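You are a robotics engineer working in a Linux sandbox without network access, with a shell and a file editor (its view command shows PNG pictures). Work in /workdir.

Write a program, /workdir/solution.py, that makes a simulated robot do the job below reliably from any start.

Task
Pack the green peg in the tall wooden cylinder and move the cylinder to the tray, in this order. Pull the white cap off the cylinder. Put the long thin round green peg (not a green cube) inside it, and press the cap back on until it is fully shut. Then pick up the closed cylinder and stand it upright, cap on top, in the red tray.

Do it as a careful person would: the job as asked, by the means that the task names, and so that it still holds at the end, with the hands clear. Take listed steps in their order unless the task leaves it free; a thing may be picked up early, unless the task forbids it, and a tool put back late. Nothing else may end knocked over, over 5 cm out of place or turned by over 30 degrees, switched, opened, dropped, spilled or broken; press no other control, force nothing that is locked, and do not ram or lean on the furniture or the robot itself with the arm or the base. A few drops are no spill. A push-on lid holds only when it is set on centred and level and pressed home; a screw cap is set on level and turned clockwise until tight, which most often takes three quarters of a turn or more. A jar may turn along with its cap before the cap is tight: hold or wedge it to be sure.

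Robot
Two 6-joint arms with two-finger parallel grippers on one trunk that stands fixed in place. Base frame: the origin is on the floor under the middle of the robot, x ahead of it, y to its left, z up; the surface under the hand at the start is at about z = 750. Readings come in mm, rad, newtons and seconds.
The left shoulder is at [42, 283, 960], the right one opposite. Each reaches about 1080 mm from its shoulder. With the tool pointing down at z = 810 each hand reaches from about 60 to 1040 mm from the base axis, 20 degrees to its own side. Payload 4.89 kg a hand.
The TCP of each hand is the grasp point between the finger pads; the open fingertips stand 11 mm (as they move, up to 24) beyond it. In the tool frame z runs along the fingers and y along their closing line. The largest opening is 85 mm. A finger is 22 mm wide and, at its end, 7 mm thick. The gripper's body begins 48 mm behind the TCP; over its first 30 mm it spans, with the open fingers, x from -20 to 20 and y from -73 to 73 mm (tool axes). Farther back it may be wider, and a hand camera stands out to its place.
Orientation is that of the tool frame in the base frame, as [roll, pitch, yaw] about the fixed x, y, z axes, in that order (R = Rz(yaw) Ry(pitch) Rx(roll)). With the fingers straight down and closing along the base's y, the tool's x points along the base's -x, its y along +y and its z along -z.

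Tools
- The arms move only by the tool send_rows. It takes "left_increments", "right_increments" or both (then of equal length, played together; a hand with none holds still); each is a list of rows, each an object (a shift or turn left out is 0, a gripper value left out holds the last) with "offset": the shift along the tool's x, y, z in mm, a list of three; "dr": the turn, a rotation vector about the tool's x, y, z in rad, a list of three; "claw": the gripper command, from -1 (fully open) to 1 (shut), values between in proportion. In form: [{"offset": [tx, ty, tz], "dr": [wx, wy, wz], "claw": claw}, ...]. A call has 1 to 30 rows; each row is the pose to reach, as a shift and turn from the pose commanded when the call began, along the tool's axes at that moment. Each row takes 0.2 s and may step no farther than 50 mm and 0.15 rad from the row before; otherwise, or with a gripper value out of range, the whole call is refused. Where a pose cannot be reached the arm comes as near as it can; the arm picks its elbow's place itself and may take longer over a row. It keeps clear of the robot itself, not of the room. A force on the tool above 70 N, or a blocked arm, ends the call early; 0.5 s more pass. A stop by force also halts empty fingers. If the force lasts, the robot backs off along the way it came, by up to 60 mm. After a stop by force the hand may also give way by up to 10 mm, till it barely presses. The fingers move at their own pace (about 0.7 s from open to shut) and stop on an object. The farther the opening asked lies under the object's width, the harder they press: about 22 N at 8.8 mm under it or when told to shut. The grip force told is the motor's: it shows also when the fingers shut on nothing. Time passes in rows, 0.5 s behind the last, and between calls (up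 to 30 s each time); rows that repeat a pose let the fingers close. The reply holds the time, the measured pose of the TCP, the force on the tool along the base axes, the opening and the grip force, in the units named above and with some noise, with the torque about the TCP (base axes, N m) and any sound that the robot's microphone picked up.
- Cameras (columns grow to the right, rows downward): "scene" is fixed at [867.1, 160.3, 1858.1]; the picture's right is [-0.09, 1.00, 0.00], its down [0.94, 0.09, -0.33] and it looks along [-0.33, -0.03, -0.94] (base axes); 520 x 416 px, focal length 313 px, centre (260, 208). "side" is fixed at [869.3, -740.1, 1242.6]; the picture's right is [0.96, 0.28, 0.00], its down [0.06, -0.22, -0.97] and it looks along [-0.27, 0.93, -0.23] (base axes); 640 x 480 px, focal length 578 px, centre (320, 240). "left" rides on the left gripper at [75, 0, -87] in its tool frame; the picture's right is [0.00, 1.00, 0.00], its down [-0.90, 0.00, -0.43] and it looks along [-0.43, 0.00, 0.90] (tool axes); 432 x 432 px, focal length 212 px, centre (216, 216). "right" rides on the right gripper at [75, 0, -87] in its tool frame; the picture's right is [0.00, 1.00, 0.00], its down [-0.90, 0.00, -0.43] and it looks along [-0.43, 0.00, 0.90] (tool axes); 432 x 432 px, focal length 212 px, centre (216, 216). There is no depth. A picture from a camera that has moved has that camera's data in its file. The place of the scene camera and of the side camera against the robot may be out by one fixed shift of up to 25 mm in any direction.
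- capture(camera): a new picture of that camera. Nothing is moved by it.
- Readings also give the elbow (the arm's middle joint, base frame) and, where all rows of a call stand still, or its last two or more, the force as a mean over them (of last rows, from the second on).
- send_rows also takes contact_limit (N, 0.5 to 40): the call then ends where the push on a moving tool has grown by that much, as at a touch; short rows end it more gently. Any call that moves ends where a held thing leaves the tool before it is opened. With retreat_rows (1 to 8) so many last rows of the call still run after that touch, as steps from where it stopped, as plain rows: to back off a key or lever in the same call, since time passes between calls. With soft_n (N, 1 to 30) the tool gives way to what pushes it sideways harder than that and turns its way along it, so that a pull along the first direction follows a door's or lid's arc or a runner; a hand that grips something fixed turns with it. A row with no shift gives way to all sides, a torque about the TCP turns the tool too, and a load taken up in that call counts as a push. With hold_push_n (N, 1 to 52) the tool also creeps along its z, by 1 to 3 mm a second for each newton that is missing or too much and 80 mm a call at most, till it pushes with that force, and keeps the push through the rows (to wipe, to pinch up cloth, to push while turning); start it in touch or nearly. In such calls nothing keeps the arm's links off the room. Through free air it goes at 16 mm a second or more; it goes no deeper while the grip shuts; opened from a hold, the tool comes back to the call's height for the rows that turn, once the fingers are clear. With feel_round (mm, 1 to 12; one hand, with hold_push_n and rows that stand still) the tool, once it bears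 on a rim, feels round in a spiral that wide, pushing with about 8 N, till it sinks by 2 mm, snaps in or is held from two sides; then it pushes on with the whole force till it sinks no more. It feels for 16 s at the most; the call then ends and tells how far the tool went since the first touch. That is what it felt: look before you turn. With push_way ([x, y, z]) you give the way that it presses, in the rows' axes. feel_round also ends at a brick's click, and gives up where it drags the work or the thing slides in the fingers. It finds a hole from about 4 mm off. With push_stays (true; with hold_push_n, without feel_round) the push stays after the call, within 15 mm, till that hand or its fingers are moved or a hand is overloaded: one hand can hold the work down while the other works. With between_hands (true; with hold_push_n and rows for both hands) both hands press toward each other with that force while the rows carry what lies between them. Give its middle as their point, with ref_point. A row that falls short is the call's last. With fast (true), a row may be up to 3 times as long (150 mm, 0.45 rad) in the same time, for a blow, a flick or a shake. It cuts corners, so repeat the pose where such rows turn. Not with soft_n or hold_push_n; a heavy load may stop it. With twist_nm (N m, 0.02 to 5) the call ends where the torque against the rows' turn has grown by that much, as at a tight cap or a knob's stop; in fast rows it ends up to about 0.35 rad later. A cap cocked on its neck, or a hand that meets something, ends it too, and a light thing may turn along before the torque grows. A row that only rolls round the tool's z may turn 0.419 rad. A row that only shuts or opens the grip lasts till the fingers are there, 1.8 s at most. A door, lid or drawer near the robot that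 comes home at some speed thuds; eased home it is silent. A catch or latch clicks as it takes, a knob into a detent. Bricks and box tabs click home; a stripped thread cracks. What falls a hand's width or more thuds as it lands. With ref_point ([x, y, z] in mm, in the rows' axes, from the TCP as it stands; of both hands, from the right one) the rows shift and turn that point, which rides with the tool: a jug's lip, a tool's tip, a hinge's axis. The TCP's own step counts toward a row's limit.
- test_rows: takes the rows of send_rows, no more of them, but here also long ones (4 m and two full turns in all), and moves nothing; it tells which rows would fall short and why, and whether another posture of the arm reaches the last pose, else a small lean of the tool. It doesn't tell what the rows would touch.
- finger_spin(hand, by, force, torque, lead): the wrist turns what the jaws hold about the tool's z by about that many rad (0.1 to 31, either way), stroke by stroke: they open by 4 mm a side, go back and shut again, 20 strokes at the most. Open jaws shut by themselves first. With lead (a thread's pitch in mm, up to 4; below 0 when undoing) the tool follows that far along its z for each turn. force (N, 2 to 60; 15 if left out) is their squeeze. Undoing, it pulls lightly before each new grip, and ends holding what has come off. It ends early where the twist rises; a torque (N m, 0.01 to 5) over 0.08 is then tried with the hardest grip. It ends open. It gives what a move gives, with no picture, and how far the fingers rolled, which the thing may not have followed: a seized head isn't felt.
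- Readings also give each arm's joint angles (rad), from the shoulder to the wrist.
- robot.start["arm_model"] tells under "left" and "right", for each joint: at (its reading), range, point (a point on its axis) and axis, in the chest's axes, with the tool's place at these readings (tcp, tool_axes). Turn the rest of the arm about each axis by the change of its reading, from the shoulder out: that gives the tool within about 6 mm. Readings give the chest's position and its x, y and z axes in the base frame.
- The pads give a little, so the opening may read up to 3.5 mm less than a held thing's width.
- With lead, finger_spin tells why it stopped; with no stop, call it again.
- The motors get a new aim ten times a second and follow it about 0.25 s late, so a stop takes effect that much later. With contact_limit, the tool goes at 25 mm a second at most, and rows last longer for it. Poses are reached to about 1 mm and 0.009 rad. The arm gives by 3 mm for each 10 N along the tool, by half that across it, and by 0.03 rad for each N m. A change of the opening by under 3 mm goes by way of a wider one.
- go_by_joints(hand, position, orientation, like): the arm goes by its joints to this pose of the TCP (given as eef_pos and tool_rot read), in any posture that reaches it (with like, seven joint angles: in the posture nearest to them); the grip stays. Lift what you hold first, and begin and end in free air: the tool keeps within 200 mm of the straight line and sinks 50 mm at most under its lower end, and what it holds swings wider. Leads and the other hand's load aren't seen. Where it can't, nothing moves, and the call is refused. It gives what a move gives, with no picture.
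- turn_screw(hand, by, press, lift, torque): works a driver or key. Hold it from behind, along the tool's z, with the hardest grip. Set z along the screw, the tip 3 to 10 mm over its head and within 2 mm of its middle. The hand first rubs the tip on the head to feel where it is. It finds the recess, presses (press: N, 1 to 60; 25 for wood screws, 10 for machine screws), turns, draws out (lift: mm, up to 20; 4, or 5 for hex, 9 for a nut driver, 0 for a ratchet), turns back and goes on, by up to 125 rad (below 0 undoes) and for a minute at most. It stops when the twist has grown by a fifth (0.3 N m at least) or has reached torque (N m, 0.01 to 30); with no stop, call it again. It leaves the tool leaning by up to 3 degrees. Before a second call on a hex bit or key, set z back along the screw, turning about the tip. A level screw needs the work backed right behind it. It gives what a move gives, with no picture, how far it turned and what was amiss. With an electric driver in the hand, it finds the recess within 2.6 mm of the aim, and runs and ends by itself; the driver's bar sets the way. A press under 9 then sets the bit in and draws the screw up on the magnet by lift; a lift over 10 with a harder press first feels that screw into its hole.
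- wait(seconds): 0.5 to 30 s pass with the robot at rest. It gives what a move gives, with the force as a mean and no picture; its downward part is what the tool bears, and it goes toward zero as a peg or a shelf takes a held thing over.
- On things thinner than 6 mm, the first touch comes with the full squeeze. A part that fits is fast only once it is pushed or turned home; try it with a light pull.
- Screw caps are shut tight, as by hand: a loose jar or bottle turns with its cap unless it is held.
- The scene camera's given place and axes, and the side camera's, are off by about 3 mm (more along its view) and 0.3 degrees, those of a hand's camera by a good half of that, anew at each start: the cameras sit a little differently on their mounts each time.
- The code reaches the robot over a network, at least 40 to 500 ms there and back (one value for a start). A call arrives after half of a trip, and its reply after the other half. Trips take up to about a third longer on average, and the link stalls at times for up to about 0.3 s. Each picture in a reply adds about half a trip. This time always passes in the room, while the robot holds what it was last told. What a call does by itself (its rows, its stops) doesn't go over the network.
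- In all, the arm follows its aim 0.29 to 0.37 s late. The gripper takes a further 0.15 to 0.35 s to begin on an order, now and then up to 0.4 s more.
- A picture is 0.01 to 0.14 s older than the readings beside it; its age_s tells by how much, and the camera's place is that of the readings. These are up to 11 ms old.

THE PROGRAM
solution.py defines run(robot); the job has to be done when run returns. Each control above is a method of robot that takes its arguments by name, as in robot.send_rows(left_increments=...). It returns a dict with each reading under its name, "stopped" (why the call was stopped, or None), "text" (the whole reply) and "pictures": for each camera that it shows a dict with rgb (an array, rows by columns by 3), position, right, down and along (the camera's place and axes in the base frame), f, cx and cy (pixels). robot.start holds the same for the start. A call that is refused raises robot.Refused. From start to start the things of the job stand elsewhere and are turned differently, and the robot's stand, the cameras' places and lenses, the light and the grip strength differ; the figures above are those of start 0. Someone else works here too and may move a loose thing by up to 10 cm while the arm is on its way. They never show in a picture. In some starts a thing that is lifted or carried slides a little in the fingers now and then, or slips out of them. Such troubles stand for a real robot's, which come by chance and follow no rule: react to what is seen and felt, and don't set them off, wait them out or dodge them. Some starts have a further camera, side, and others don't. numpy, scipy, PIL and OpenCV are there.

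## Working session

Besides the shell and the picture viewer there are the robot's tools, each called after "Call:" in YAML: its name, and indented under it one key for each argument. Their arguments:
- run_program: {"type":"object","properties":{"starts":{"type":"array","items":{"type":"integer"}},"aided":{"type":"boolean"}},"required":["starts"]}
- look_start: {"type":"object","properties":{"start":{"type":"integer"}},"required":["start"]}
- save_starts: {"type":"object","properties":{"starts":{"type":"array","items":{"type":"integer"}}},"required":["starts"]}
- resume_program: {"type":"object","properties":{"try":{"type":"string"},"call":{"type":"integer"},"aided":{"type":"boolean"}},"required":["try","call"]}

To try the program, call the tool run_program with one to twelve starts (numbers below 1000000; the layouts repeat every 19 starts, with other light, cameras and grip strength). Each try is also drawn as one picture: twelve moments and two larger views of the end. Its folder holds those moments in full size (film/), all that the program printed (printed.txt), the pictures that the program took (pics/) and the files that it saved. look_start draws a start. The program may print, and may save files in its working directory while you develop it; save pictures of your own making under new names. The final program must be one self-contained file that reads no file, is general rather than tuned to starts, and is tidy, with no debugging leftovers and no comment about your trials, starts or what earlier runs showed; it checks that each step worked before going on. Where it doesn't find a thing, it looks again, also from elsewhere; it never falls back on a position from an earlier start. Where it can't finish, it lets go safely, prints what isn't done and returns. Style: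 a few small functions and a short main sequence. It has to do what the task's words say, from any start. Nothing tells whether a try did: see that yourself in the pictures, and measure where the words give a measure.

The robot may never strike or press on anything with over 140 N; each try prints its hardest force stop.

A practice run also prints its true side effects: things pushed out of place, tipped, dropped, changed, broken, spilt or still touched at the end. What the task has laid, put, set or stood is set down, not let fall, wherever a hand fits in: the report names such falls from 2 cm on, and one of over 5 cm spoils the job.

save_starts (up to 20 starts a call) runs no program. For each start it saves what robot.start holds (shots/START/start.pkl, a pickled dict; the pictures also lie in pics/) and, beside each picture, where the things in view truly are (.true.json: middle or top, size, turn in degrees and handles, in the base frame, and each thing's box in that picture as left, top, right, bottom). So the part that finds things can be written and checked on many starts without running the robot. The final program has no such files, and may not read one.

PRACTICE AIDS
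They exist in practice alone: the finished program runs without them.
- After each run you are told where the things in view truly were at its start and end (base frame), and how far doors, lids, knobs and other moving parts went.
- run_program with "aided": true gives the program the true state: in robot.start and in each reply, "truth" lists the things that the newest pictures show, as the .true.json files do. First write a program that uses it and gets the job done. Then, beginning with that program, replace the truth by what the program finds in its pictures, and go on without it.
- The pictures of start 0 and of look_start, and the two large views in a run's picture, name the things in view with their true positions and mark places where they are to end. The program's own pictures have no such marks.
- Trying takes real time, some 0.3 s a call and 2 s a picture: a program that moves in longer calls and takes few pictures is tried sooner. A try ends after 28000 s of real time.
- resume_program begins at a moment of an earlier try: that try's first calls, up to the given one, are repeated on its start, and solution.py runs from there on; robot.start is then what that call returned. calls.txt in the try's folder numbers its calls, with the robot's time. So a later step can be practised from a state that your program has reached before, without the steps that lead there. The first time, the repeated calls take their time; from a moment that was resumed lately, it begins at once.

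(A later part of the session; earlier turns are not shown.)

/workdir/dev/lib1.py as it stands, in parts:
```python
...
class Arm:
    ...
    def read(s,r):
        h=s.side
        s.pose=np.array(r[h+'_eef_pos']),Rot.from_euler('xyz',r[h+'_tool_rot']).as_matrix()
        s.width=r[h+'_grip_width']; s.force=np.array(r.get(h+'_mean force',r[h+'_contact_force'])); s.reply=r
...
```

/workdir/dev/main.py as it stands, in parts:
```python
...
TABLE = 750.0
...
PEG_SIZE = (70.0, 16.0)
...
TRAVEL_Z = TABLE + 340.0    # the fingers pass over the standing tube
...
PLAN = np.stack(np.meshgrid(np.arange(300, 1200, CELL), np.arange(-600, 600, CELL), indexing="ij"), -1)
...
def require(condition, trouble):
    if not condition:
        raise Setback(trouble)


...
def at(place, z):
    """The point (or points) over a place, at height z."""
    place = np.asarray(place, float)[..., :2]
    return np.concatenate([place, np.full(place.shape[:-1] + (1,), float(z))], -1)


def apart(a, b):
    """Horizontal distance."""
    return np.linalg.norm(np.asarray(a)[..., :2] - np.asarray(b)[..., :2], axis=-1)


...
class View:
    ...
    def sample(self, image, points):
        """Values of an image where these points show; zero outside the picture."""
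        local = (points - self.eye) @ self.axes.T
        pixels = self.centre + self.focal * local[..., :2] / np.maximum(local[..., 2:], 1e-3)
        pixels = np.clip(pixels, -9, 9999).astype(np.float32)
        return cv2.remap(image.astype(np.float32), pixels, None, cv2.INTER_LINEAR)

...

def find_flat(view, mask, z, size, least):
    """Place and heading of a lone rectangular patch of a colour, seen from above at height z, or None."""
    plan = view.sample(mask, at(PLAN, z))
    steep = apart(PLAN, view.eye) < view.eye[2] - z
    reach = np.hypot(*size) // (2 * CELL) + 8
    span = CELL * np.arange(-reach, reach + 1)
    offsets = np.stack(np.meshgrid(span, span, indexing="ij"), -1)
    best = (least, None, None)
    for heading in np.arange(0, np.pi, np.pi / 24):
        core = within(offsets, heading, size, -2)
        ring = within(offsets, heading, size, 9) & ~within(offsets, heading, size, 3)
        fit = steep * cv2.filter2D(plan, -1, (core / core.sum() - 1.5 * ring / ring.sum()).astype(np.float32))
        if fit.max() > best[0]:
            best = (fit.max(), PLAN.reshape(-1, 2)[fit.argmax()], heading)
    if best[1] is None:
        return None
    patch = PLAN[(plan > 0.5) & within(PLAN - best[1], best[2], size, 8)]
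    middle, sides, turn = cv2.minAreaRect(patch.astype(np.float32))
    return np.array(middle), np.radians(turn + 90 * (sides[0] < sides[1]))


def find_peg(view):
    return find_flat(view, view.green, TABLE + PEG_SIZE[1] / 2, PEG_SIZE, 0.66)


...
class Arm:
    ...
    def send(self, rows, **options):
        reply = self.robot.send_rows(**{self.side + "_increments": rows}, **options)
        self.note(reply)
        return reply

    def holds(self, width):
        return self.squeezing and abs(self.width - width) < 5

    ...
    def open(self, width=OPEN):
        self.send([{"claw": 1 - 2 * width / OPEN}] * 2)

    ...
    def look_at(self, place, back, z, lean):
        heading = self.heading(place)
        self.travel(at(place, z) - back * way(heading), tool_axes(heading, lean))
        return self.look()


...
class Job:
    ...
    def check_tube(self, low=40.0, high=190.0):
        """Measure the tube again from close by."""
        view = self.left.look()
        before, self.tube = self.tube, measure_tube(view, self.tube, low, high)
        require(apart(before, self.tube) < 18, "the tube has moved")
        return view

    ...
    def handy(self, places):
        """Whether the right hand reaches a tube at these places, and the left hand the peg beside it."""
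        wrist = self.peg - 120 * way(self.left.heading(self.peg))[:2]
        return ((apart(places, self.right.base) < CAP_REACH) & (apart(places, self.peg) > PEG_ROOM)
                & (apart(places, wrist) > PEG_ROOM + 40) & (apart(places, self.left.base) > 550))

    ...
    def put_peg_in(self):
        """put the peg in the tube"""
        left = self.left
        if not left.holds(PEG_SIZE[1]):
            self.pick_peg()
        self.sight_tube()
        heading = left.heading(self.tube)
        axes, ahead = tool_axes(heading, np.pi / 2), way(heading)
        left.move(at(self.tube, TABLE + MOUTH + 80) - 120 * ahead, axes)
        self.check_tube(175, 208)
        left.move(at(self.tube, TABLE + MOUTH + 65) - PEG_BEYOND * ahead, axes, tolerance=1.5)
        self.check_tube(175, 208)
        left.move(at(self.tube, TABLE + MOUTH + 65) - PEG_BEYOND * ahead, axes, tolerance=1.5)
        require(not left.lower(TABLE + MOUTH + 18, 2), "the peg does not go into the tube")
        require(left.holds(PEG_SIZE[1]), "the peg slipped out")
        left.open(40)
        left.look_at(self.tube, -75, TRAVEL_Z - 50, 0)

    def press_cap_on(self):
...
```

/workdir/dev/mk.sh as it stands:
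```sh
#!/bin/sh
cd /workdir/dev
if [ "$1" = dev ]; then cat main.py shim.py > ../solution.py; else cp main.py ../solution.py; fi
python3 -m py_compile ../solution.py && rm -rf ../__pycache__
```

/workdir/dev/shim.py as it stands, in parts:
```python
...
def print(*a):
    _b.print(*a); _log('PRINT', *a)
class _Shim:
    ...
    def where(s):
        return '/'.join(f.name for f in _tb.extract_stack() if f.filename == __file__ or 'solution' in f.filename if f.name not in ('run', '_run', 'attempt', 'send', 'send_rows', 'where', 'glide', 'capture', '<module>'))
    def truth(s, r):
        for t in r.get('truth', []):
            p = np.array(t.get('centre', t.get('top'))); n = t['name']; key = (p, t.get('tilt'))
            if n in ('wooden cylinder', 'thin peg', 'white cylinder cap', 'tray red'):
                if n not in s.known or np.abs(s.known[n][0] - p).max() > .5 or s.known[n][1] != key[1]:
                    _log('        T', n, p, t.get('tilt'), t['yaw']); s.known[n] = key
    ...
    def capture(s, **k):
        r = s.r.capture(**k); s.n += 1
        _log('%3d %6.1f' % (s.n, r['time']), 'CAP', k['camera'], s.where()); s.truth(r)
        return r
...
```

```bash
cd /workdir/dev; sed -i "s/_log('%3d %6.1f' % (s.n, r\['time'\]), 'CAP'/_log('%3d       ' % s.n, 'CAP'/" shim.py; ./mk.sh dev
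```

```text
(no output)
```

Call:
run_program:
  starts: [3,17]
  aided: true

```text
start 3: the program ran to its end; ended at 160 s after 97 calls; force stops 0; side effects: wooden cylinder/cap is still touched; picture: runs/007_start3/film.png
truly, at the start (base frame, mm): wooden cylinder middle [802.0, 74.0, 868.0], turned -142.0 degrees; thin peg middle [524.0, -28.0, 758.0], turned -87.0 degrees; tray red top [625.0, 61.0, 754.0], turned -93.0 degrees; white cylinder cap middle [802.0, 74.0, 977.0], turned -142.0 degrees; cube middle [590.0, 253.0, 787.0], turned 148.0 degrees
truly, at the end (base frame, mm): wooden cylinder middle [821.0, -214.0, 868.0], turned -159.0 degrees; thin peg middle [827.0, -226.0, 793.0], turned -72.0 degrees; tray red top [625.0, 61.0, 754.0], turned -93.0 degrees; white cylinder cap middle [522.0, -420.0, 1080.0], turned -127.0 degrees; cube middle [836.0, 253.0, 762.0], turned 104.0 degrees; cleaner cap middle [813.0, 313.0, 772.0], turned -63.0 degrees; cube middle [986.0, 268.0, 762.0], turned 80.0 degrees; bottle cap middle [800.0, 521.0, 907.0], turned 65.0 degrees; cube middle [1014.0, 236.0, 762.0], turned 76.0 degrees; cube middle [1021.0, 267.0, 762.0], turned 80.0 degrees; cube middle [772.0, 166.0, 762.0], turned 135.0 degrees; cleaner bottle middle [744.0, 278.0, 773.0], turned -63.0 degrees; cube middle [1023.0, 332.0, 762.0], turned 79.0 degrees; plain wooden block middle [1067.0, 172.0, 767.0], turned 147.0 degrees; cube middle [743.0, 141.0, 762.0], turned 126.0 degrees; cube middle [1053.0, 368.0, 762.0], turned 108.0 degrees
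Trying to put the peg in the tube: the left hand cannot reach its goal.
Trying to put the peg in the tube: the left hand cannot reach its goal.
Trying to put the peg in the tube: the left hand cannot reach its goal.
Trying to put the peg in the tube: the left hand cannot reach its goal.
Not done: put the peg in the tube; press the cap on; stand the tube in the tray

start 17: the program ran to its end; ended at 175 s after 102 calls; force stops 0; side effects: wooden cylinder/cap is still touched; picture: runs/007_start17/film.png
truly, at the start (base frame, mm): wooden cylinder middle [860.0, 75.0, 868.0], turned 178.0 degrees; thin peg middle [524.0, -29.0, 758.0], turned -87.0 degrees; tray red top [610.0, 80.0, 754.0], turned 90.0 degrees; cube middle [590.0, 253.0, 787.0], turned 148.0 degrees
truly, at the end (base frame, mm): wooden cylinder middle [822.0, -214.0, 868.0], turned 160.0 degrees; thin peg middle [831.0, -224.0, 793.0], turned 108.0 degrees; tray red top [610.0, 80.0, 754.0], turned 90.0 degrees; white cylinder cap middle [526.0, -420.0, 1080.0], turned -168.0 degrees; cube middle [836.0, 253.0, 762.0], turned 104.0 degrees; cleaner cap middle [813.0, 313.0, 772.0], turned -63.0 degrees; cube middle [986.0, 268.0, 762.0], turned 80.0 degrees; bottle cap middle [800.0, 521.0, 907.0], turned 65.0 degrees; cube middle [1014.0, 236.0, 762.0], turned 76.0 degrees; cube middle [1022.0, 266.0, 762.0], turned 80.0 degrees; cube middle [772.0, 166.0, 762.0], turned 135.0 degrees; cleaner bottle middle [744.0, 278.0, 773.0], turned -63.0 degrees; cube middle [1023.0, 331.0, 762.0], turned 78.0 degrees; plain wooden block middle [1067.0, 171.0, 767.0], turned 147.0 degrees; cube middle [743.0, 141.0, 762.0], turned 126.0 degrees; cube middle [1053.0, 368.0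, 762.0], turned 108.0 degrees
Trying to put the peg in the tube: the left hand missed the peg.
Trying to put the peg in the tube: the left hand cannot reach its goal.
Trying to put the peg in the tube: the left hand cannot reach its goal.
Trying to put the peg in the tube: the left hand cannot reach its goal.
Not done: put the peg in the tube; press the cap on; stand the tube in the tray
```

```bash
cd /workdir; cut -c1-230 runs/007_start3/log.txt | head -140; grep -n -B12 "missed the peg" runs/007_start17/log.txt | cut -c1-250
```

```text
        T wooden cylinder [802.  74. 868.] 0 -142.0
        T thin peg [524. -28. 758.] 90 -87.0
        T tray red [625.  61. 754.] None -93.0
        T white cylinder cap [802.  74. 977.] 0 -142.0
  1    2.0 r survey/look_from/travel/move 6 [ 439.6 -200.2 1220.4] F [ 0.4 -0.2  0.1] w 85.0 0.0
  2        CAP right survey/look_from/look
  3    4.2 l survey/look_from/travel/move 6 [ 438.8  200.9 1221. ] F [ 0.1 -0.1  0.1] w 85.2 0.0
  4        CAP left survey/look_from/look
  5    7.1 r survey/park_right/travel/move 9 [ 518.7 -420.9 1090.6] F [ 0.1 -0.8 -0. ] w 85.0 0.0
        = find_tube [798.  72.]
        = find_peg (array([524. , -28.1]), np.float64(0.049958397013986154))
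        = find_tray (array([626.,  41.]), np.float64(1.5707963267948966))
  6   10.4 l pull_cap/make_tube_handy/sight_tube/look_at/travel/move 8 [ 604.7  126.6 1090.6] F [ 0.4 -0.7  0.5] w 85.2 0.1
  7        CAP left pull_cap/make_tube_handy/sight_tube/look_at/look
        = find_tube [798.  78.]
        = measure_tube [802.8  74.1]
  8   12.3 l pull_cap/make_tube_handy/grip_tube/sight_tube/look_at/travel/move 3 [ 610.9  126.8 1089.5] F [-0.  -0.1 -0. ] w 85.2 0.0
  9        CAP left pull_cap/make_tube_handy/grip_tube/sight_tube/look_at/look
        = find_tube [798.  78.]
        = measure_tube [802.7  74.3]
 10   13.8 l pull_cap/make_tube_handy/grip_tube/open 2 [ 610.9  126.8 1089.6] F [ 0.1 -0.1  0. ] w 85.2 0.1
 11   16.2 l pull_cap/make_tube_handy/grip_tube/move 8 [704.8 100.2 907.4] F [0.2 0.  0.3] w 85.2 0.0
 12        CAP left pull_cap/make_tube_handy/grip_tube/check_tube/look
        = measure_tube [798.9  74.8]
 13   18.7 l pull_cap/make_tube_handy/grip_tube/move 7 [798.7  75.8 897.3] F [ 0.4  0.2 -0.1] w 85.2 0.0
 14   20.1 l pull_cap/make_tube_handy/grip_tube/move 3 [795.5  75.5 898. ] F [-0.1  0.   0.1] w 85.2 0.1
 15        CAP left pull_cap/make_tube_handy/grip_tube/check_tube/look
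        = measure_tube [798.1  75.2]
 16   21.8 l pull_cap/make_tube_handy/grip_tube/move 3 [795.7  75.6 897.1] F [-0.1 -0.1 -0.1] w 85.2 0.0
 17   23.2 l pull_cap/make_tube_handy/grip_tube/move 3 [794.8  75.7 898.2] F [0.1 0.2 0.1] w 85.2 0.0
 18   25.9 l pull_cap/make_tube_handy/grip_tube/open 2 [794.9  75.9 898.5] F [-0.1  0.2  0.1] w 50.8 35.6
 19        CAP left pull_cap/make_tube_handy/grip_tube/check_tube/look
        T white cylinder cap [802.  73. 977.] 0 -142.0
        = measure_tube [798.   74.9]
 20   28.3 l pull_cap/make_tube_handy/carry_tube/move 7 [794.7  76.  982.9] F [-0.2 -0.1 -1.5] w 50.8 35.7
 21   31.9 l pull_cap/make_tube_handy/carry_tube/move 14 [ 814.4 -210.6  981.7] F [ 0.3 -0.9 -0.7] w 50.8 35.6
 22   36.4 l pull_cap/make_tube_handy/release_tube/lower 29 [ 814.8 -211.3  898.5] F [0.2 0.1 0.4] w 50.8 35.4 stopped in row 19 (left hand): the force on the tool changed by as much as was asked; the commanded pose now lies on th
 23   38.2 l pull_cap/make_tube_handy/release_tube/open 2 [ 814.8 -211.3  898.6] F [-0.   0.   0.1] w 85.3 0.2
 24   40.2 l pull_cap/make_tube_handy/release_tube/move 6 [ 730.1 -157.3  898.8] F [-0.9  0.6 -0.3] w 85.3 0.0
 25   42.4 l pull_cap/grip_tube/sight_tube/look_at/travel/move 7 [ 729.2 -157.6 1089.4] F [ 0.1 -0.4  0.1] w 85.3 0.0
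 26   44.2 l pull_cap/grip_tube/sight_tube/look_at/travel/move 5 [ 648.7 -107.  1091.4] F [-0.3  0.4 -0.6] w 85.3 0.1
 27        CAP left pull_cap/grip_tube/sight_tube/look_at/look
        T wooden cylinder [ 822. -214.  868.] 0 -159.0
        T white cylinder cap [ 822. -214.  977.] 0 -159.0
        = find_tube [ 816. -210.]
        = measure_tube [ 822.6 -215. ]
 28   45.7 l pull_cap/grip_tube/open 2 [ 648.8 -107.1 1091.2] F [ 0.1 -0.1  0.1] w 85.3 0.0
 29   48.1 l pull_cap/grip_tube/move 8 [ 736.3 -161.1  907.9] F [ 0.4 -0.2  0. ] w 85.3 0.1
 30        CAP left pull_cap/grip_tube/check_tube/look
        = measure_tube [ 818.9 -213. ]
 31   50.5 l pull_cap/grip_tube/move 7 [ 816.  -213.   897.7] F [ 0.3 -0.6  0.3] w 85.3 0.0
 32   51.9 l pull_cap/grip_tube/move 3 [ 816.9 -210.9  897.9] F [ 0.   0.1 -0.1] w 85.3 0.1
 33        CAP left pull_cap/grip_tube/check_tube/look
        = measure_tube [ 818.3 -212.6]
 34   53.6 l pull_cap/grip_tube/move 3 [ 816.1 -210.9  897.7] F [-0.   0.1  0. ] w 85.3 0.1
 35   56.3 l pull_cap/grip_tube/open 2 [ 816.1 -210.8  897.8] F [ 0.   0.1 -0.1] w 50.6 35.2
 36        CAP left pull_cap/grip_tube/check_tube/look
        T white cylinder cap [ 822. -215.  977.] 0 -159.0
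        = measure_tube [ 817.9 -212.4]
 37   59.8 r pull_cap/travel/move 12 [ 818.8 -212.1 1089.9] F [0.4 0.3 0.6] w 85.0 0.1
 38   62.1 r pull_cap/move 8 [ 817.4 -212.2  987.6] F [ 0.1 -0.1 -0.6] w 85.0 0.1
 39   63.5 r pull_cap/move 3 [ 817.4 -210.9  986.7] F [ 0.1 -0.1 -0. ] w 85.0 0.0
 40   65.0 r pull_cap/move 3 [ 818.6 -212.   986.5] F [0.1 0.  0.2] w 85.0 0.0
 41   67.0 r pull_cap/open 2 [ 818.6 -213.   986.8] F [-0.3 -0.7  0.5] w 52.4 35.4
 42   71.0 r pull_cap/move 16 [ 818.4 -212.2 1027.3] F [ 0.2 -0.1  0.1] w 52.4 35.4 heard: pop
 43   72.7 r pull_cap/park_right/travel/move 4 [ 818.6 -213.4 1089.9] F [-0.4  0.2  0.6] w 52.4 35.2
 44   75.8 r pull_cap/park_right/travel/move 12 [ 520.5 -421.4 1087.1] F [-0.5 -0.5 -0.3] w 52.4 35.5
 45   77.0 l pull_cap/release_tube/lower 12 [ 815.9 -210.9  897.8] F [-0.2 -0.2  0.6] w 50.6 35.9 stopped in row 2 (left hand): the force on the tool changed by as much as was asked; the commanded pose now lies on the row's line, 
 46   78.8 l pull_cap/release_tube/open 2 [ 816.  -212.   897.5] F [0.  0.  0.4] w 85.2 0.1
 47   80.8 l pull_cap/release_tube/move 6 [ 728.9 -158.7  898.7] F [-1.   0.8 -0.4] w 85.2 0.0
 48        CAP left pull_cap/check_tube/look
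        T wooden cylinder [ 821. -214.  868.] 0 -159.0
        T white cylinder cap [ 524. -421. 1077.] 0 -127.0
        = measure_tube [ 817.6 -212.4]
        = bare_neck 21.481445
 49   83.0 l put_peg_in/pick_peg/open 2 [ 728.9 -158.7  898.7] F [ 0.2 -0.   0.1] w 35.7 0.1
 50   85.2 l put_peg_in/pick_peg/look_at/travel/move 7 [ 730.5 -157.7 1090.1] F [0.1 0.2 0.1] w 35.7 0.0
 51   88.2 l put_peg_in/pick_peg/look_at/travel/move 11 [ 525.2  -29.1 1088.7] F [-1.1  0.7  0.1] w 35.7 0.1
 52        CAP left put_peg_in/pick_peg/look_at/look
        T white cylinder cap [ 524. -422. 1077.] 0 -127.0
        = find_peg (array([522. , -27.6]), np.float64(0.041642576641672854))
 53   91.0 l put_peg_in/pick_peg/travel/move 7 [ 522.   -27.5 1090.2] F [ 0.2 -0.1  0.3] w 35.7 0.0
 54   93.7 l put_peg_in/pick_peg/travel/move 9 [521.8 -29.5 833.3] F [ 0.5  0.  -0.2] w 35.7 0.1
 55        CAP left put_peg_in/pick_peg/look
        = find_peg (array([524.9, -27.9]), np.float64(0.047583102831798466))
 56   95.7 l put_peg_in/pick_peg/move 3 [524.7 -27.5 815.8] F [ 0.2 -0.3 -0.4] w 35.7 0.0
 57   98.5 l put_peg_in/pick_peg/lower 10 [525.9 -26.6 777.3] F [ 0.1 -0.1 -0.1] w 35.7 0.0
 58  100.3 l put_peg_in/pick_peg/open 2 [525.8 -26.6 777.4] F [-0.  -0.1  0.2] w 15.6 35.8
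 59  103.7 l put_peg_in/pick_peg/move 13 [ 524.9  -26.3 1090.6] F [-0.1  0.4  0.2] w 15.6 35.8
 60  106.5 l put_peg_in/sight_tube/look_at/travel/move 10 [ 647.5 -107.1 1088.9] F [ 0.2 -0.4  0.3] w 15.6 35.5
 61        CAP left put_peg_in/sight_tube/look_at/look
        T thin peg [ 656. -112. 1072.] 47 -87.0
        = find_tube [ 804. -204.]
        = measure_tube [ 823.2 -216.5]
 62  109.5 l put_peg_in/move 9 [ 722.3 -153.3 1066.3] F [ 0.1 -0.2  0.4] w 15.6 35.5
 63        CAP left put_peg_in/check_tube/look
        T thin peg [ 738. -163. 1062.] 0 -77.0
        = measure_tube [ 817.8 -212.3]
 64  111.6 l put_peg_in/move 5 [ 801.8 -202.6 1050.7] F [ 1.2 -0.6  0.1] w 15.6 35.8
 65        CAP left put_peg_in/check_tube/look
        T thin peg [ 818. -213. 1047.] 0 -77.0
        T white cylinder cap [ 524. -421. 1077.] 0 -127.0
        = measure_tube [ 817.7 -212.7]
 66  113.2 l put_peg_in/move 3 [ 802.7 -203.7 1051. ] F [-0.1 -0.3  0.2] w 15.6 35.7
 67  116.4 l put_peg_in/lower 12 [ 802.2 -203.8 1003.5] F [0.3 0.3 0.5] w 15.6 36.3
 68  118.0 l put_peg_in/open 2 [ 802.2 -203.8 1003.5] F [ 0.   0.1 -0.1] w 40.5 0.0 heard: thud
 69  119.8 l put_peg_in/look_at/travel/move 5 [ 800.9 -203.4 1089.7] F [ 0.  -0.   0.2] w 40.5 0.1
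 70  122.2 l put_peg_in/look_at/travel/move 15 [ 846.6 -230.2 1090.5] F [-0.2  0.  -0.7] w 40.5 0.1
 71  123.2 l put_peg_in/look_at/travel/move 8 [ 845.4 -230.4 1090.8] F [-0.8  0.4  0.5] w 40.5 0.1
 72  124.2 l put_peg_in/look_at/travel/move 8 [ 845.5 -229.2 1089.6] F [-0.5 -0.7 -0.3] w 40.5 0.1
PRINT Trying to put the peg in the tube: the left hand cannot reach its goal.
 73  125.7 r recover/park_right/travel/move 3 [ 520.1 -419.8 1089.8] F [ 0.1  0.  -0.2] w 52.4 35.7
 74  127.3 l put_peg_in/pick_peg/open 2 [ 845.4 -229.2 1089.9] F [-0.3 -0.  -0.1] w 36.2 0.1
 75  130.6 l put_peg_in/pick_peg/look_at/travel/move 12 [ 522.   -26.6 1091.5] F [-0.6  0.6 -0.2] w 36.2 0.1
 76        CAP left put_peg_in/pick_peg/look_at/look
        T thin peg [ 827. -226.  793.] 0 -72.0
        T white cylinder cap [ 524. -420. 1080.] 0 -127.0
        = find_peg None
 77  132.6 r put_peg_in/pick_peg/search/park_right/travel/move 3 [ 520.2 -419.7 1089.7] F [ 0.3 -0.  -0.1] w 52.4 35.4
 78  135.2 l put_peg_in/pick_peg/search/look_from/travel/move 9 [ 441.9  197.  1220. ] F [-0.6  0.6  0. ] w 36.2 0.0
 79        CAP left put_peg_in/pick_peg/search/look_from/look
        T white cylinder cap [ 523. -420. 1080.] 0 -127.0
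        = find_peg None
 80  138.5 l put_peg_in/pick_peg/search/look_from/travel/move 10 [ 440.1 -100.8 1219.1] F [-0.2 -0.7  0.1] w 36.2 0.0
 81        CAP left put_peg_in/pick_peg/search/look_from/look
        = find_peg None
 82  142.1 l put_peg_in/pick_peg/search/look_from/travel/move 11 [ 642.7  151.2 1219.3] F [ 0.2  0.3 -0.1] w 36.2 0.0
 83        CAP left put_peg_in/pick_peg/search/look_from/look
        = find_peg (array([1022.8,  252.7]), np.float64(0.9272951812814235))
 84  145.3 l put_peg_in/pick_peg/travel/move 13 [ 891.9  218.  1134.9] F [ 0.1 -0.4  0.8] w 36.2 0.1
 85  146.3 l put_peg_in/pick_peg/travel/move 6 [ 892.8  219.4 1133.2] F [ 0.   0.  -0.4] w 36.2 0.1
 86  147.3 l put_peg_in/pick_peg/travel/move 6 [ 893.7  219.6 1132.1] F [-0.2  0.7 -0.2] w 36.2 0.0
PRINT Trying to put the peg in the tube: the left hand cannot reach its goal.
 87  148.7 r recover/park_right/travel/move 3 [ 520.  -420.1 1091.1] F [0.  0.2 0.2] w 52.4 35.1
 88  149.9 l put_peg_in/pick_peg/open 2 [ 893.6  219.5 1132.4] F [-0.1 -0.1  0.1] w 36.2 0.1
 89  150.9 l put_peg_in/pick_peg/look_at/travel/move 8 [ 895.7  220.7 1130.6] F [ 0.6  0.2 -0.2] w 36.2 0.0
 90  151.9 l put_peg_in/pick_peg/look_at/travel/move 8 [ 896.7  222.  1129.5] F [-0.1 -0.1 -0.8] w 36.2 0.0
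 91  152.9 l put_peg_in/pick_peg/look_at/travel/move 7 [ 897.8  222.9 1128.4] F [-0.6  0.2 -0.5] w 36.2 0.0
PRINT Trying to put the peg in the tube: the left hand cannot reach its goal.
 92  154.3 r recover/park_right/travel/move 3 [ 519.9 -420.3 1089.3] F [ 0.1 -0.1 -0. ] w 52.4 35.0
77- 47   82.3 l put_peg_in/pick_peg/look_at/travel/move 7 [ 730.  -158.1 1089.7] F [0.1 0.1 0.3] w 36.2 0.0
78- 48   85.3 l put_peg_in/pick_peg/look_at/travel/move 11 [ 528.1  -31.3 1090.7] F [-0.7  0.8 -0.1] w 36.2 0.1
79- 49        CAP left put_peg_in/pick_peg/look_at/look
80-        = find_peg (array([524. , -25.3]), np.float64(0.05875582094111586))
81- 50   88.1 l put_peg_in/pick_peg/travel/move 7 [ 523.2  -24.4 1090.4] F [0.1 0.1 0.1] w 36.2 0.1
82- 51   90.8 l put_peg_in/pick_peg/travel/move 9 [523.3 -24.  836. ] F [ 0.5 -0.3 -0.4] w 36.2 0.0
83- 52        CAP left put_peg_in/pick_peg/look
84-        = find_peg (array([524.9, -25.5]), np.float64(0.05258305878155693))
85- 53   92.8 l put_peg_in/pick_peg/move 3 [525.4 -24.5 814. ] F [ 0.3  0.  -0.4] w 36.2 0.1
86- 54   94.2 l put_peg_in/pick_peg/move 3 [524.4 -25.9 815.7] F [-0.1  0.1  0.1] w 36.2 0.1
87- 55   97.1 l put_peg_in/pick_peg/lower 10 [524.4 -25.7 775.9] F [ 0.2 -0.2 -0. ] w 36.2 0.1
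88- 56   98.7 l put_peg_in/pick_peg/open 2 [524.4 -25.7 775.9] F [-0.2 -0.1 -0.1] w 0.1 27.5
89:PRINT Trying to put the peg in the tube: the left hand missed the peg.
```

View /workdir/runs/007_start3/film.png

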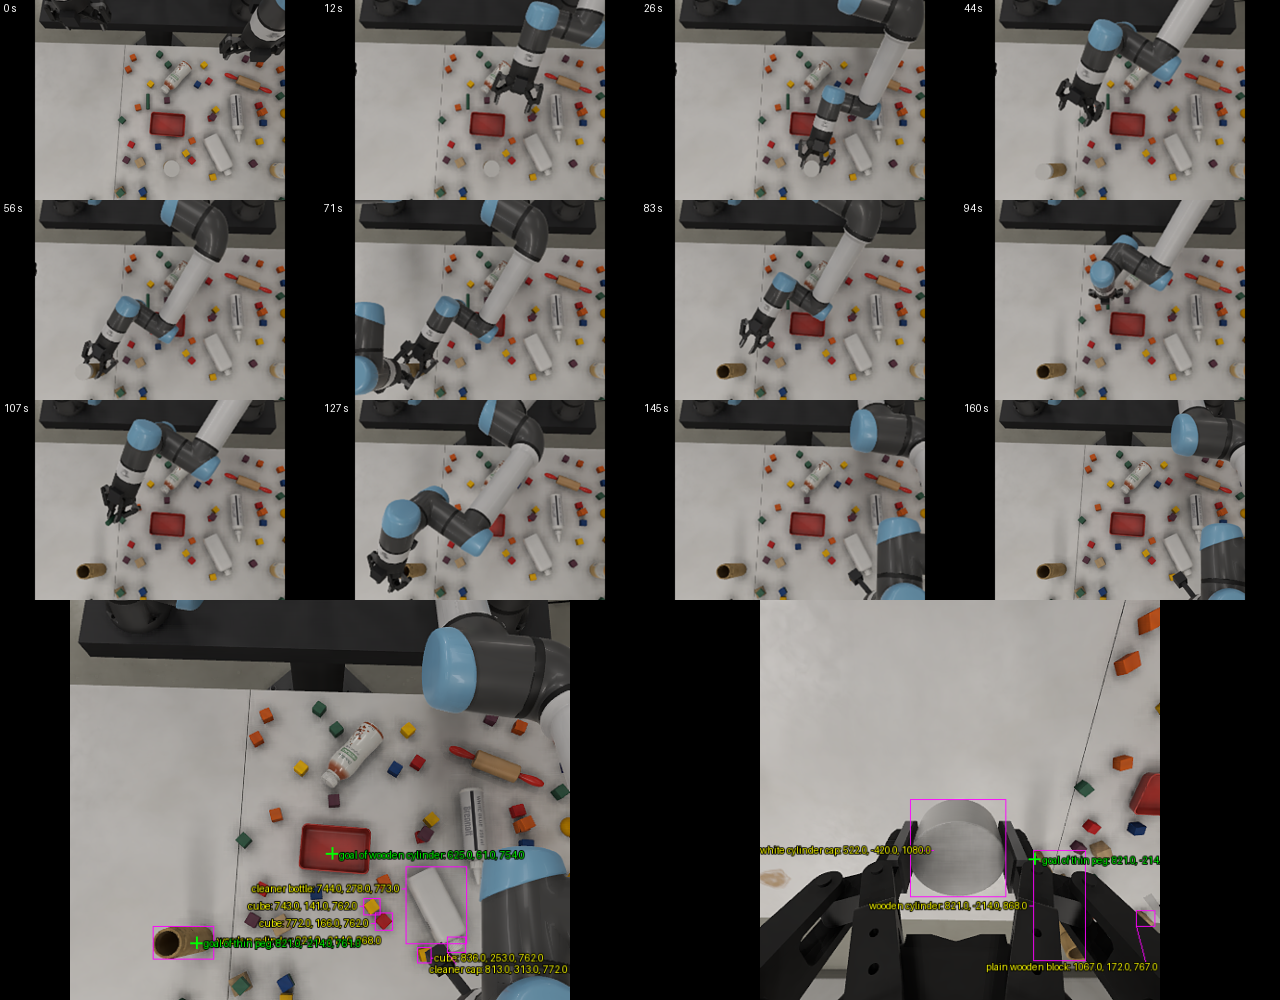

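```bash
cd /workdir; sed -n 84,125p runs/007_start17/log.txt | cut -c1-200; python3 -c "
from PIL import Image
import glob
fs=sorted(glob.glob('runs/007_start3/pics/*.png'));print([f[-13:] for f in fs]);g=sorted(glob.glob('runs/007_start17/pics/*.png'));print([f[-13:] for f in g])
sel=[fs[4],fs[5],fs[6]]+[f for f in fs if '/061_' in f or '/083_' in f]+[f for f in g if 48<int(f.split('/')[-1][:3])<66]
W=Image.new('RGB',(432*4,432*3))
for i,f in enumerate(sel[:12]): W.paste(Image.open(f),(432*(i%4),432*(i//4)))
W.save('my/m1.png');print(sel)"
```

```text
        = find_peg (array([524.9, -25.5]), np.float64(0.05258305878155693))
 53   92.8 l put_peg_in/pick_peg/move 3 [525.4 -24.5 814. ] F [ 0.3  0.  -0.4] w 36.2 0.1
 54   94.2 l put_peg_in/pick_peg/move 3 [524.4 -25.9 815.7] F [-0.1  0.1  0.1] w 36.2 0.1
 55   97.1 l put_peg_in/pick_peg/lower 10 [524.4 -25.7 775.9] F [ 0.2 -0.2 -0. ] w 36.2 0.1
 56   98.7 l put_peg_in/pick_peg/open 2 [524.4 -25.7 775.9] F [-0.2 -0.1 -0.1] w 0.1 27.5
PRINT Trying to put the peg in the tube: the left hand missed the peg.
 57  100.1 r recover/park_right/travel/move 3 [ 519.5 -420.4 1090.2] F [-0.1 -0.2 -0.2] w 53.7 36.9
 58  101.9 l put_peg_in/pick_peg/open 2 [524.4 -25.6 774.8] F [ 0.  -0.1  0.2] w 35.9 0.0
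 59  104.8 l put_peg_in/pick_peg/look_at/travel/move 10 [ 522.7  -28.4 1092.3] F [-0.6 -0.1  0.7] w 35.9 0.0
 60  107.0 l put_peg_in/pick_peg/look_at/travel/move 7 [ 526.5  -25.  1088.1] F [-0.1  0.  -0.3] w 35.9 0.0
 61        CAP left put_peg_in/pick_peg/look_at/look
        T thin peg [446. -78. 758.] 90 80.0
        T white cylinder cap [ 525. -420. 1080.] 1 -168.0
        = find_peg (array([445.2, -75. ]), np.float64(2.9562447643616028))
 62  109.5 l put_peg_in/pick_peg/travel/move 5 [ 446.5  -76.4 1091.5] F [-0.2 -0.3 -0.2] w 35.9 0.1
 63  112.1 l put_peg_in/pick_peg/travel/move 9 [446.5 -72.  832.9] F [ 0.1 -0.5 -0.3] w 35.9 0.0
 64        CAP left put_peg_in/pick_peg/look
        = find_peg (array([447.4, -75.7]), np.float64(2.950408180516585))
 65  114.1 l put_peg_in/pick_peg/move 3 [447.3 -76.4 815.3] F [-0.  -0.3 -0.4] w 35.9 0.0
 66  117.0 l put_peg_in/pick_peg/lower 10 [446.6 -76.5 776.3] F [-0.  -0.2  0.2] w 35.9 0.0
 67  118.8 l put_peg_in/pick_peg/open 2 [446.6 -76.5 776.4] F [-0.1  0.1 -0.1] w 15.8 36.9
 68  122.2 l put_peg_in/pick_peg/move 13 [ 445.3  -78.3 1088.8] F [-0.3  0.2  0.2] w 15.8 36.8
 69  124.8 l put_peg_in/sight_tube/look_at/travel/move 9 [ 651.1 -102.6 1091.4] F [ 0.6 -0.   0.4] w 15.8 36.6
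 70        CAP left put_peg_in/sight_tube/look_at/look
        T thin peg [ 661. -109. 1078.] 47 105.0
        T white cylinder cap [ 525. -421. 1080.] 1 -168.0
        = find_tube [ 822. -210.]
        = measure_tube [ 830.2 -214.8]
 71  127.8 l put_peg_in/move 9 [ 727.7 -153.4 1066.8] F [-0.1 -0.2  0.8] w 15.8 36.3
 72        CAP left put_peg_in/check_tube/look
        T thin peg [ 743. -163. 1067.] 0 116.0
        = measure_tube [ 819.9 -209.1]
 73  129.9 l put_peg_in/move 5 [ 805.1 -198.7 1049.8] F [ 1.2 -0.7  0.2] w 15.8 36.7
 74  131.3 l put_peg_in/move 3 [ 804.8 -200.2 1051.4] F [-0.2  0.2 -0.1] w 15.8 36.5
 75        CAP left put_peg_in/check_tube/look
        T thin peg [ 820. -210. 1051.] 0 116.0
        T white cylinder cap [ 525. -420. 1080.] 1 -168.0
        = measure_tube [ 819.9 -209.1]
 76  133.0 l put_peg_in/move 3 [ 804.  -199.7 1051.2] F [ 0.2 -0.1 -0.1] w 15.8 36.8
 77  136.2 l put_peg_in/lower 12 [ 804.8 -201.  1003.7] F [ 0.2  0.2 -0.2] w 15.9 36.6
 78  138.0 l put_peg_in/open 2 [ 804.8 -201.  1003.6] F [-0.1 -0.1 -0. ] w 40.3 0.1 heard: thud
 79  139.8 l put_peg_in/look_at/travel/move 5 [ 803.4 -200.3 1091.2] F [0.3 0.2 0.3] w 40.3 0.1
['/000_left.png', '000_right.png', '000_scene.png', '/000_side.png', '002_right.png', '/004_left.png', '/008_left.png', '/011_left.png', '/014_left.png', '/018_left.png', '/023_left.png', '/034_left.png', '/037_left.png', '/041_left.png', '/045_left.png', '/060_left.png', '/066_left.png', '/070_left.png', '/078_left.png', '/080_left.png', '/082_left.png', '/096_left.png', '/100_left.png', '/102_left.png', '/104_left.png']
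['/000_left.png', '000_right.png', '000_scene.png', '/000_side.png', '002_right.png', '/004_left.png', '/008_left.png', '/011_left.png', '/014_left.png', '/018_left.png', '/022_left.png', '/033_left.png', '/036_left.png', '/040_left.png', '/044_left.png', '/057_left.png', '/063_left.png', '/067_left.png', '/078_left.png', '/082_left.png', '/089_left.png', '/092_left.png', '/095_left.png', '/109_left.png', '/112_left.png', '/115_left.png', '/117_left.png']
['runs/007_start3/pics/002_right.png', 'runs/007_start3/pics/004_left.png', 'runs/007_start3/pics/008_left.png', 'runs/007_start17/pics/057_left.png', 'runs/007_start17/pics/063_left.png']
```

View /workdir/my/m1.png

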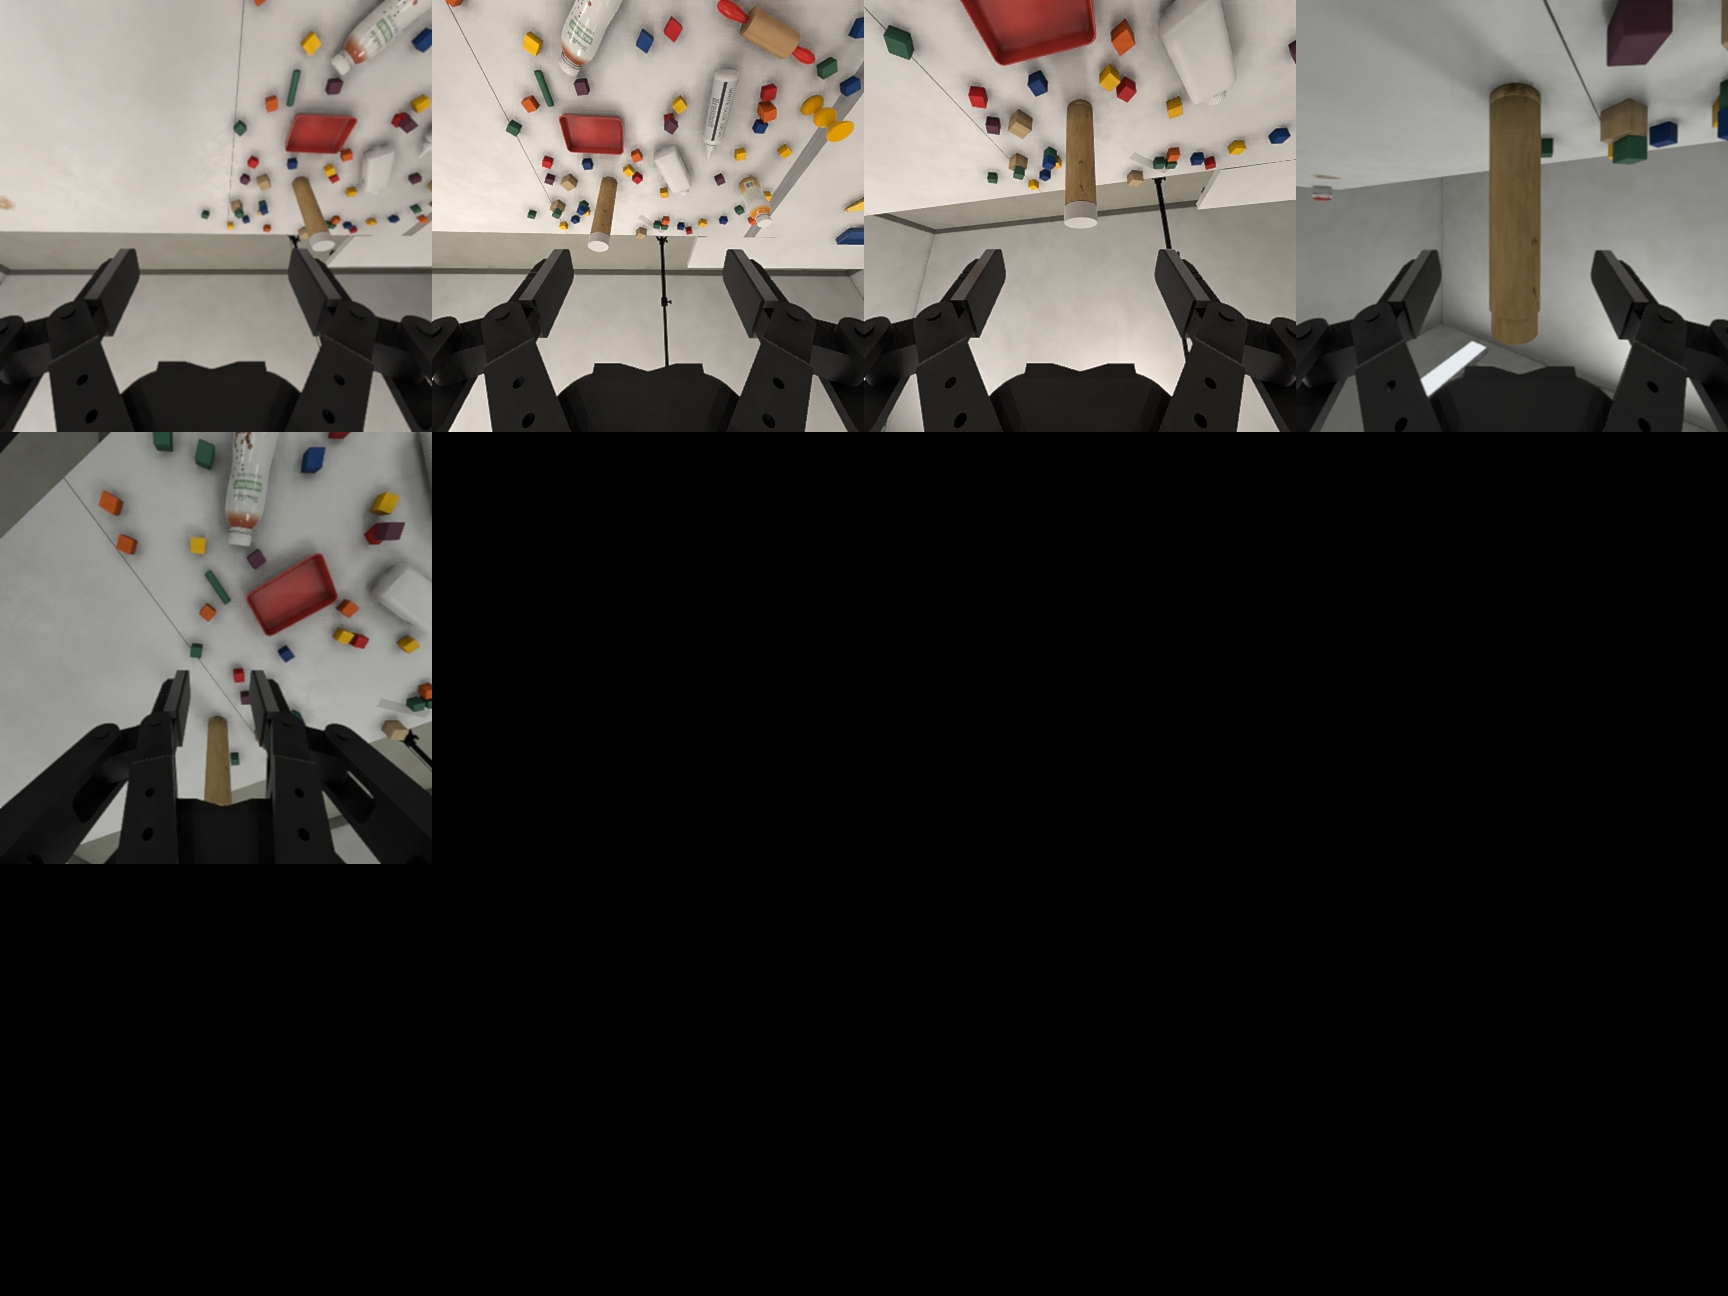

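```bash
cd /workdir/dev; python3 - <<'E'
s=open('main.py').read()
s=s.replace('''def find_flat(view, mask, z, size, least):
    """Place and heading of a lone rectangular patch of a colour, seen from above at height z, or None."""
    plan = view.sample(mask, at(PLAN, z))
    steep = apart(PLAN, view.eye) < view.eye[2] - z
''','''def find_flat(view, mask, z, size, least, where=True):
    """Place and heading of a lone rectangular patch of a colour, lying at height z, or None."""
    plan = view.sample(mask, at(PLAN, z))
''').replace("fit = steep * cv2","fit = where * cv2")
s=s.replace('''    return find_flat(view, view.green, TABLE + PEG_SIZE[1] / 2, PEG_SIZE, 0.66)''','''    """Only a steep view tells the peg from a green cube."""
    steep = apart(PLAN, view.eye) < view.eye[2] - TABLE
    return find_flat(view, view.green, TABLE + PEG_SIZE[1] / 2, PEG_SIZE, 0.66, steep & (PLAN[..., 0] < 900))''')
s=s.replace('''        require(left.holds(PEG_SIZE[1]), "the peg slipped out")
        left.open(40)
        left.look_at(self.tube, -75, TRAVEL_Z - 50, 0)
''','''        self.check_tube(175, 208)
        require(left.holds(PEG_SIZE[1]), "the peg slipped out")
        left.open(40)
''')
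s=s.replace("(apart(places, self.left.base) > 550))","(abs(apart(places, self.left.base) - 770) < 230))")
open('main.py','w').write(s)
s=open('shim.py').read()
s=s.replace("*extra)\n        return r","*extra)\n        s.truth(r); return r")
s=s.replace("'CAP', k['camera'], s.where())","'CAP', k['camera'], s.where())")
open('shim.py','w').write(s)
E
./mk.sh dev
```

```text
(no output)
```

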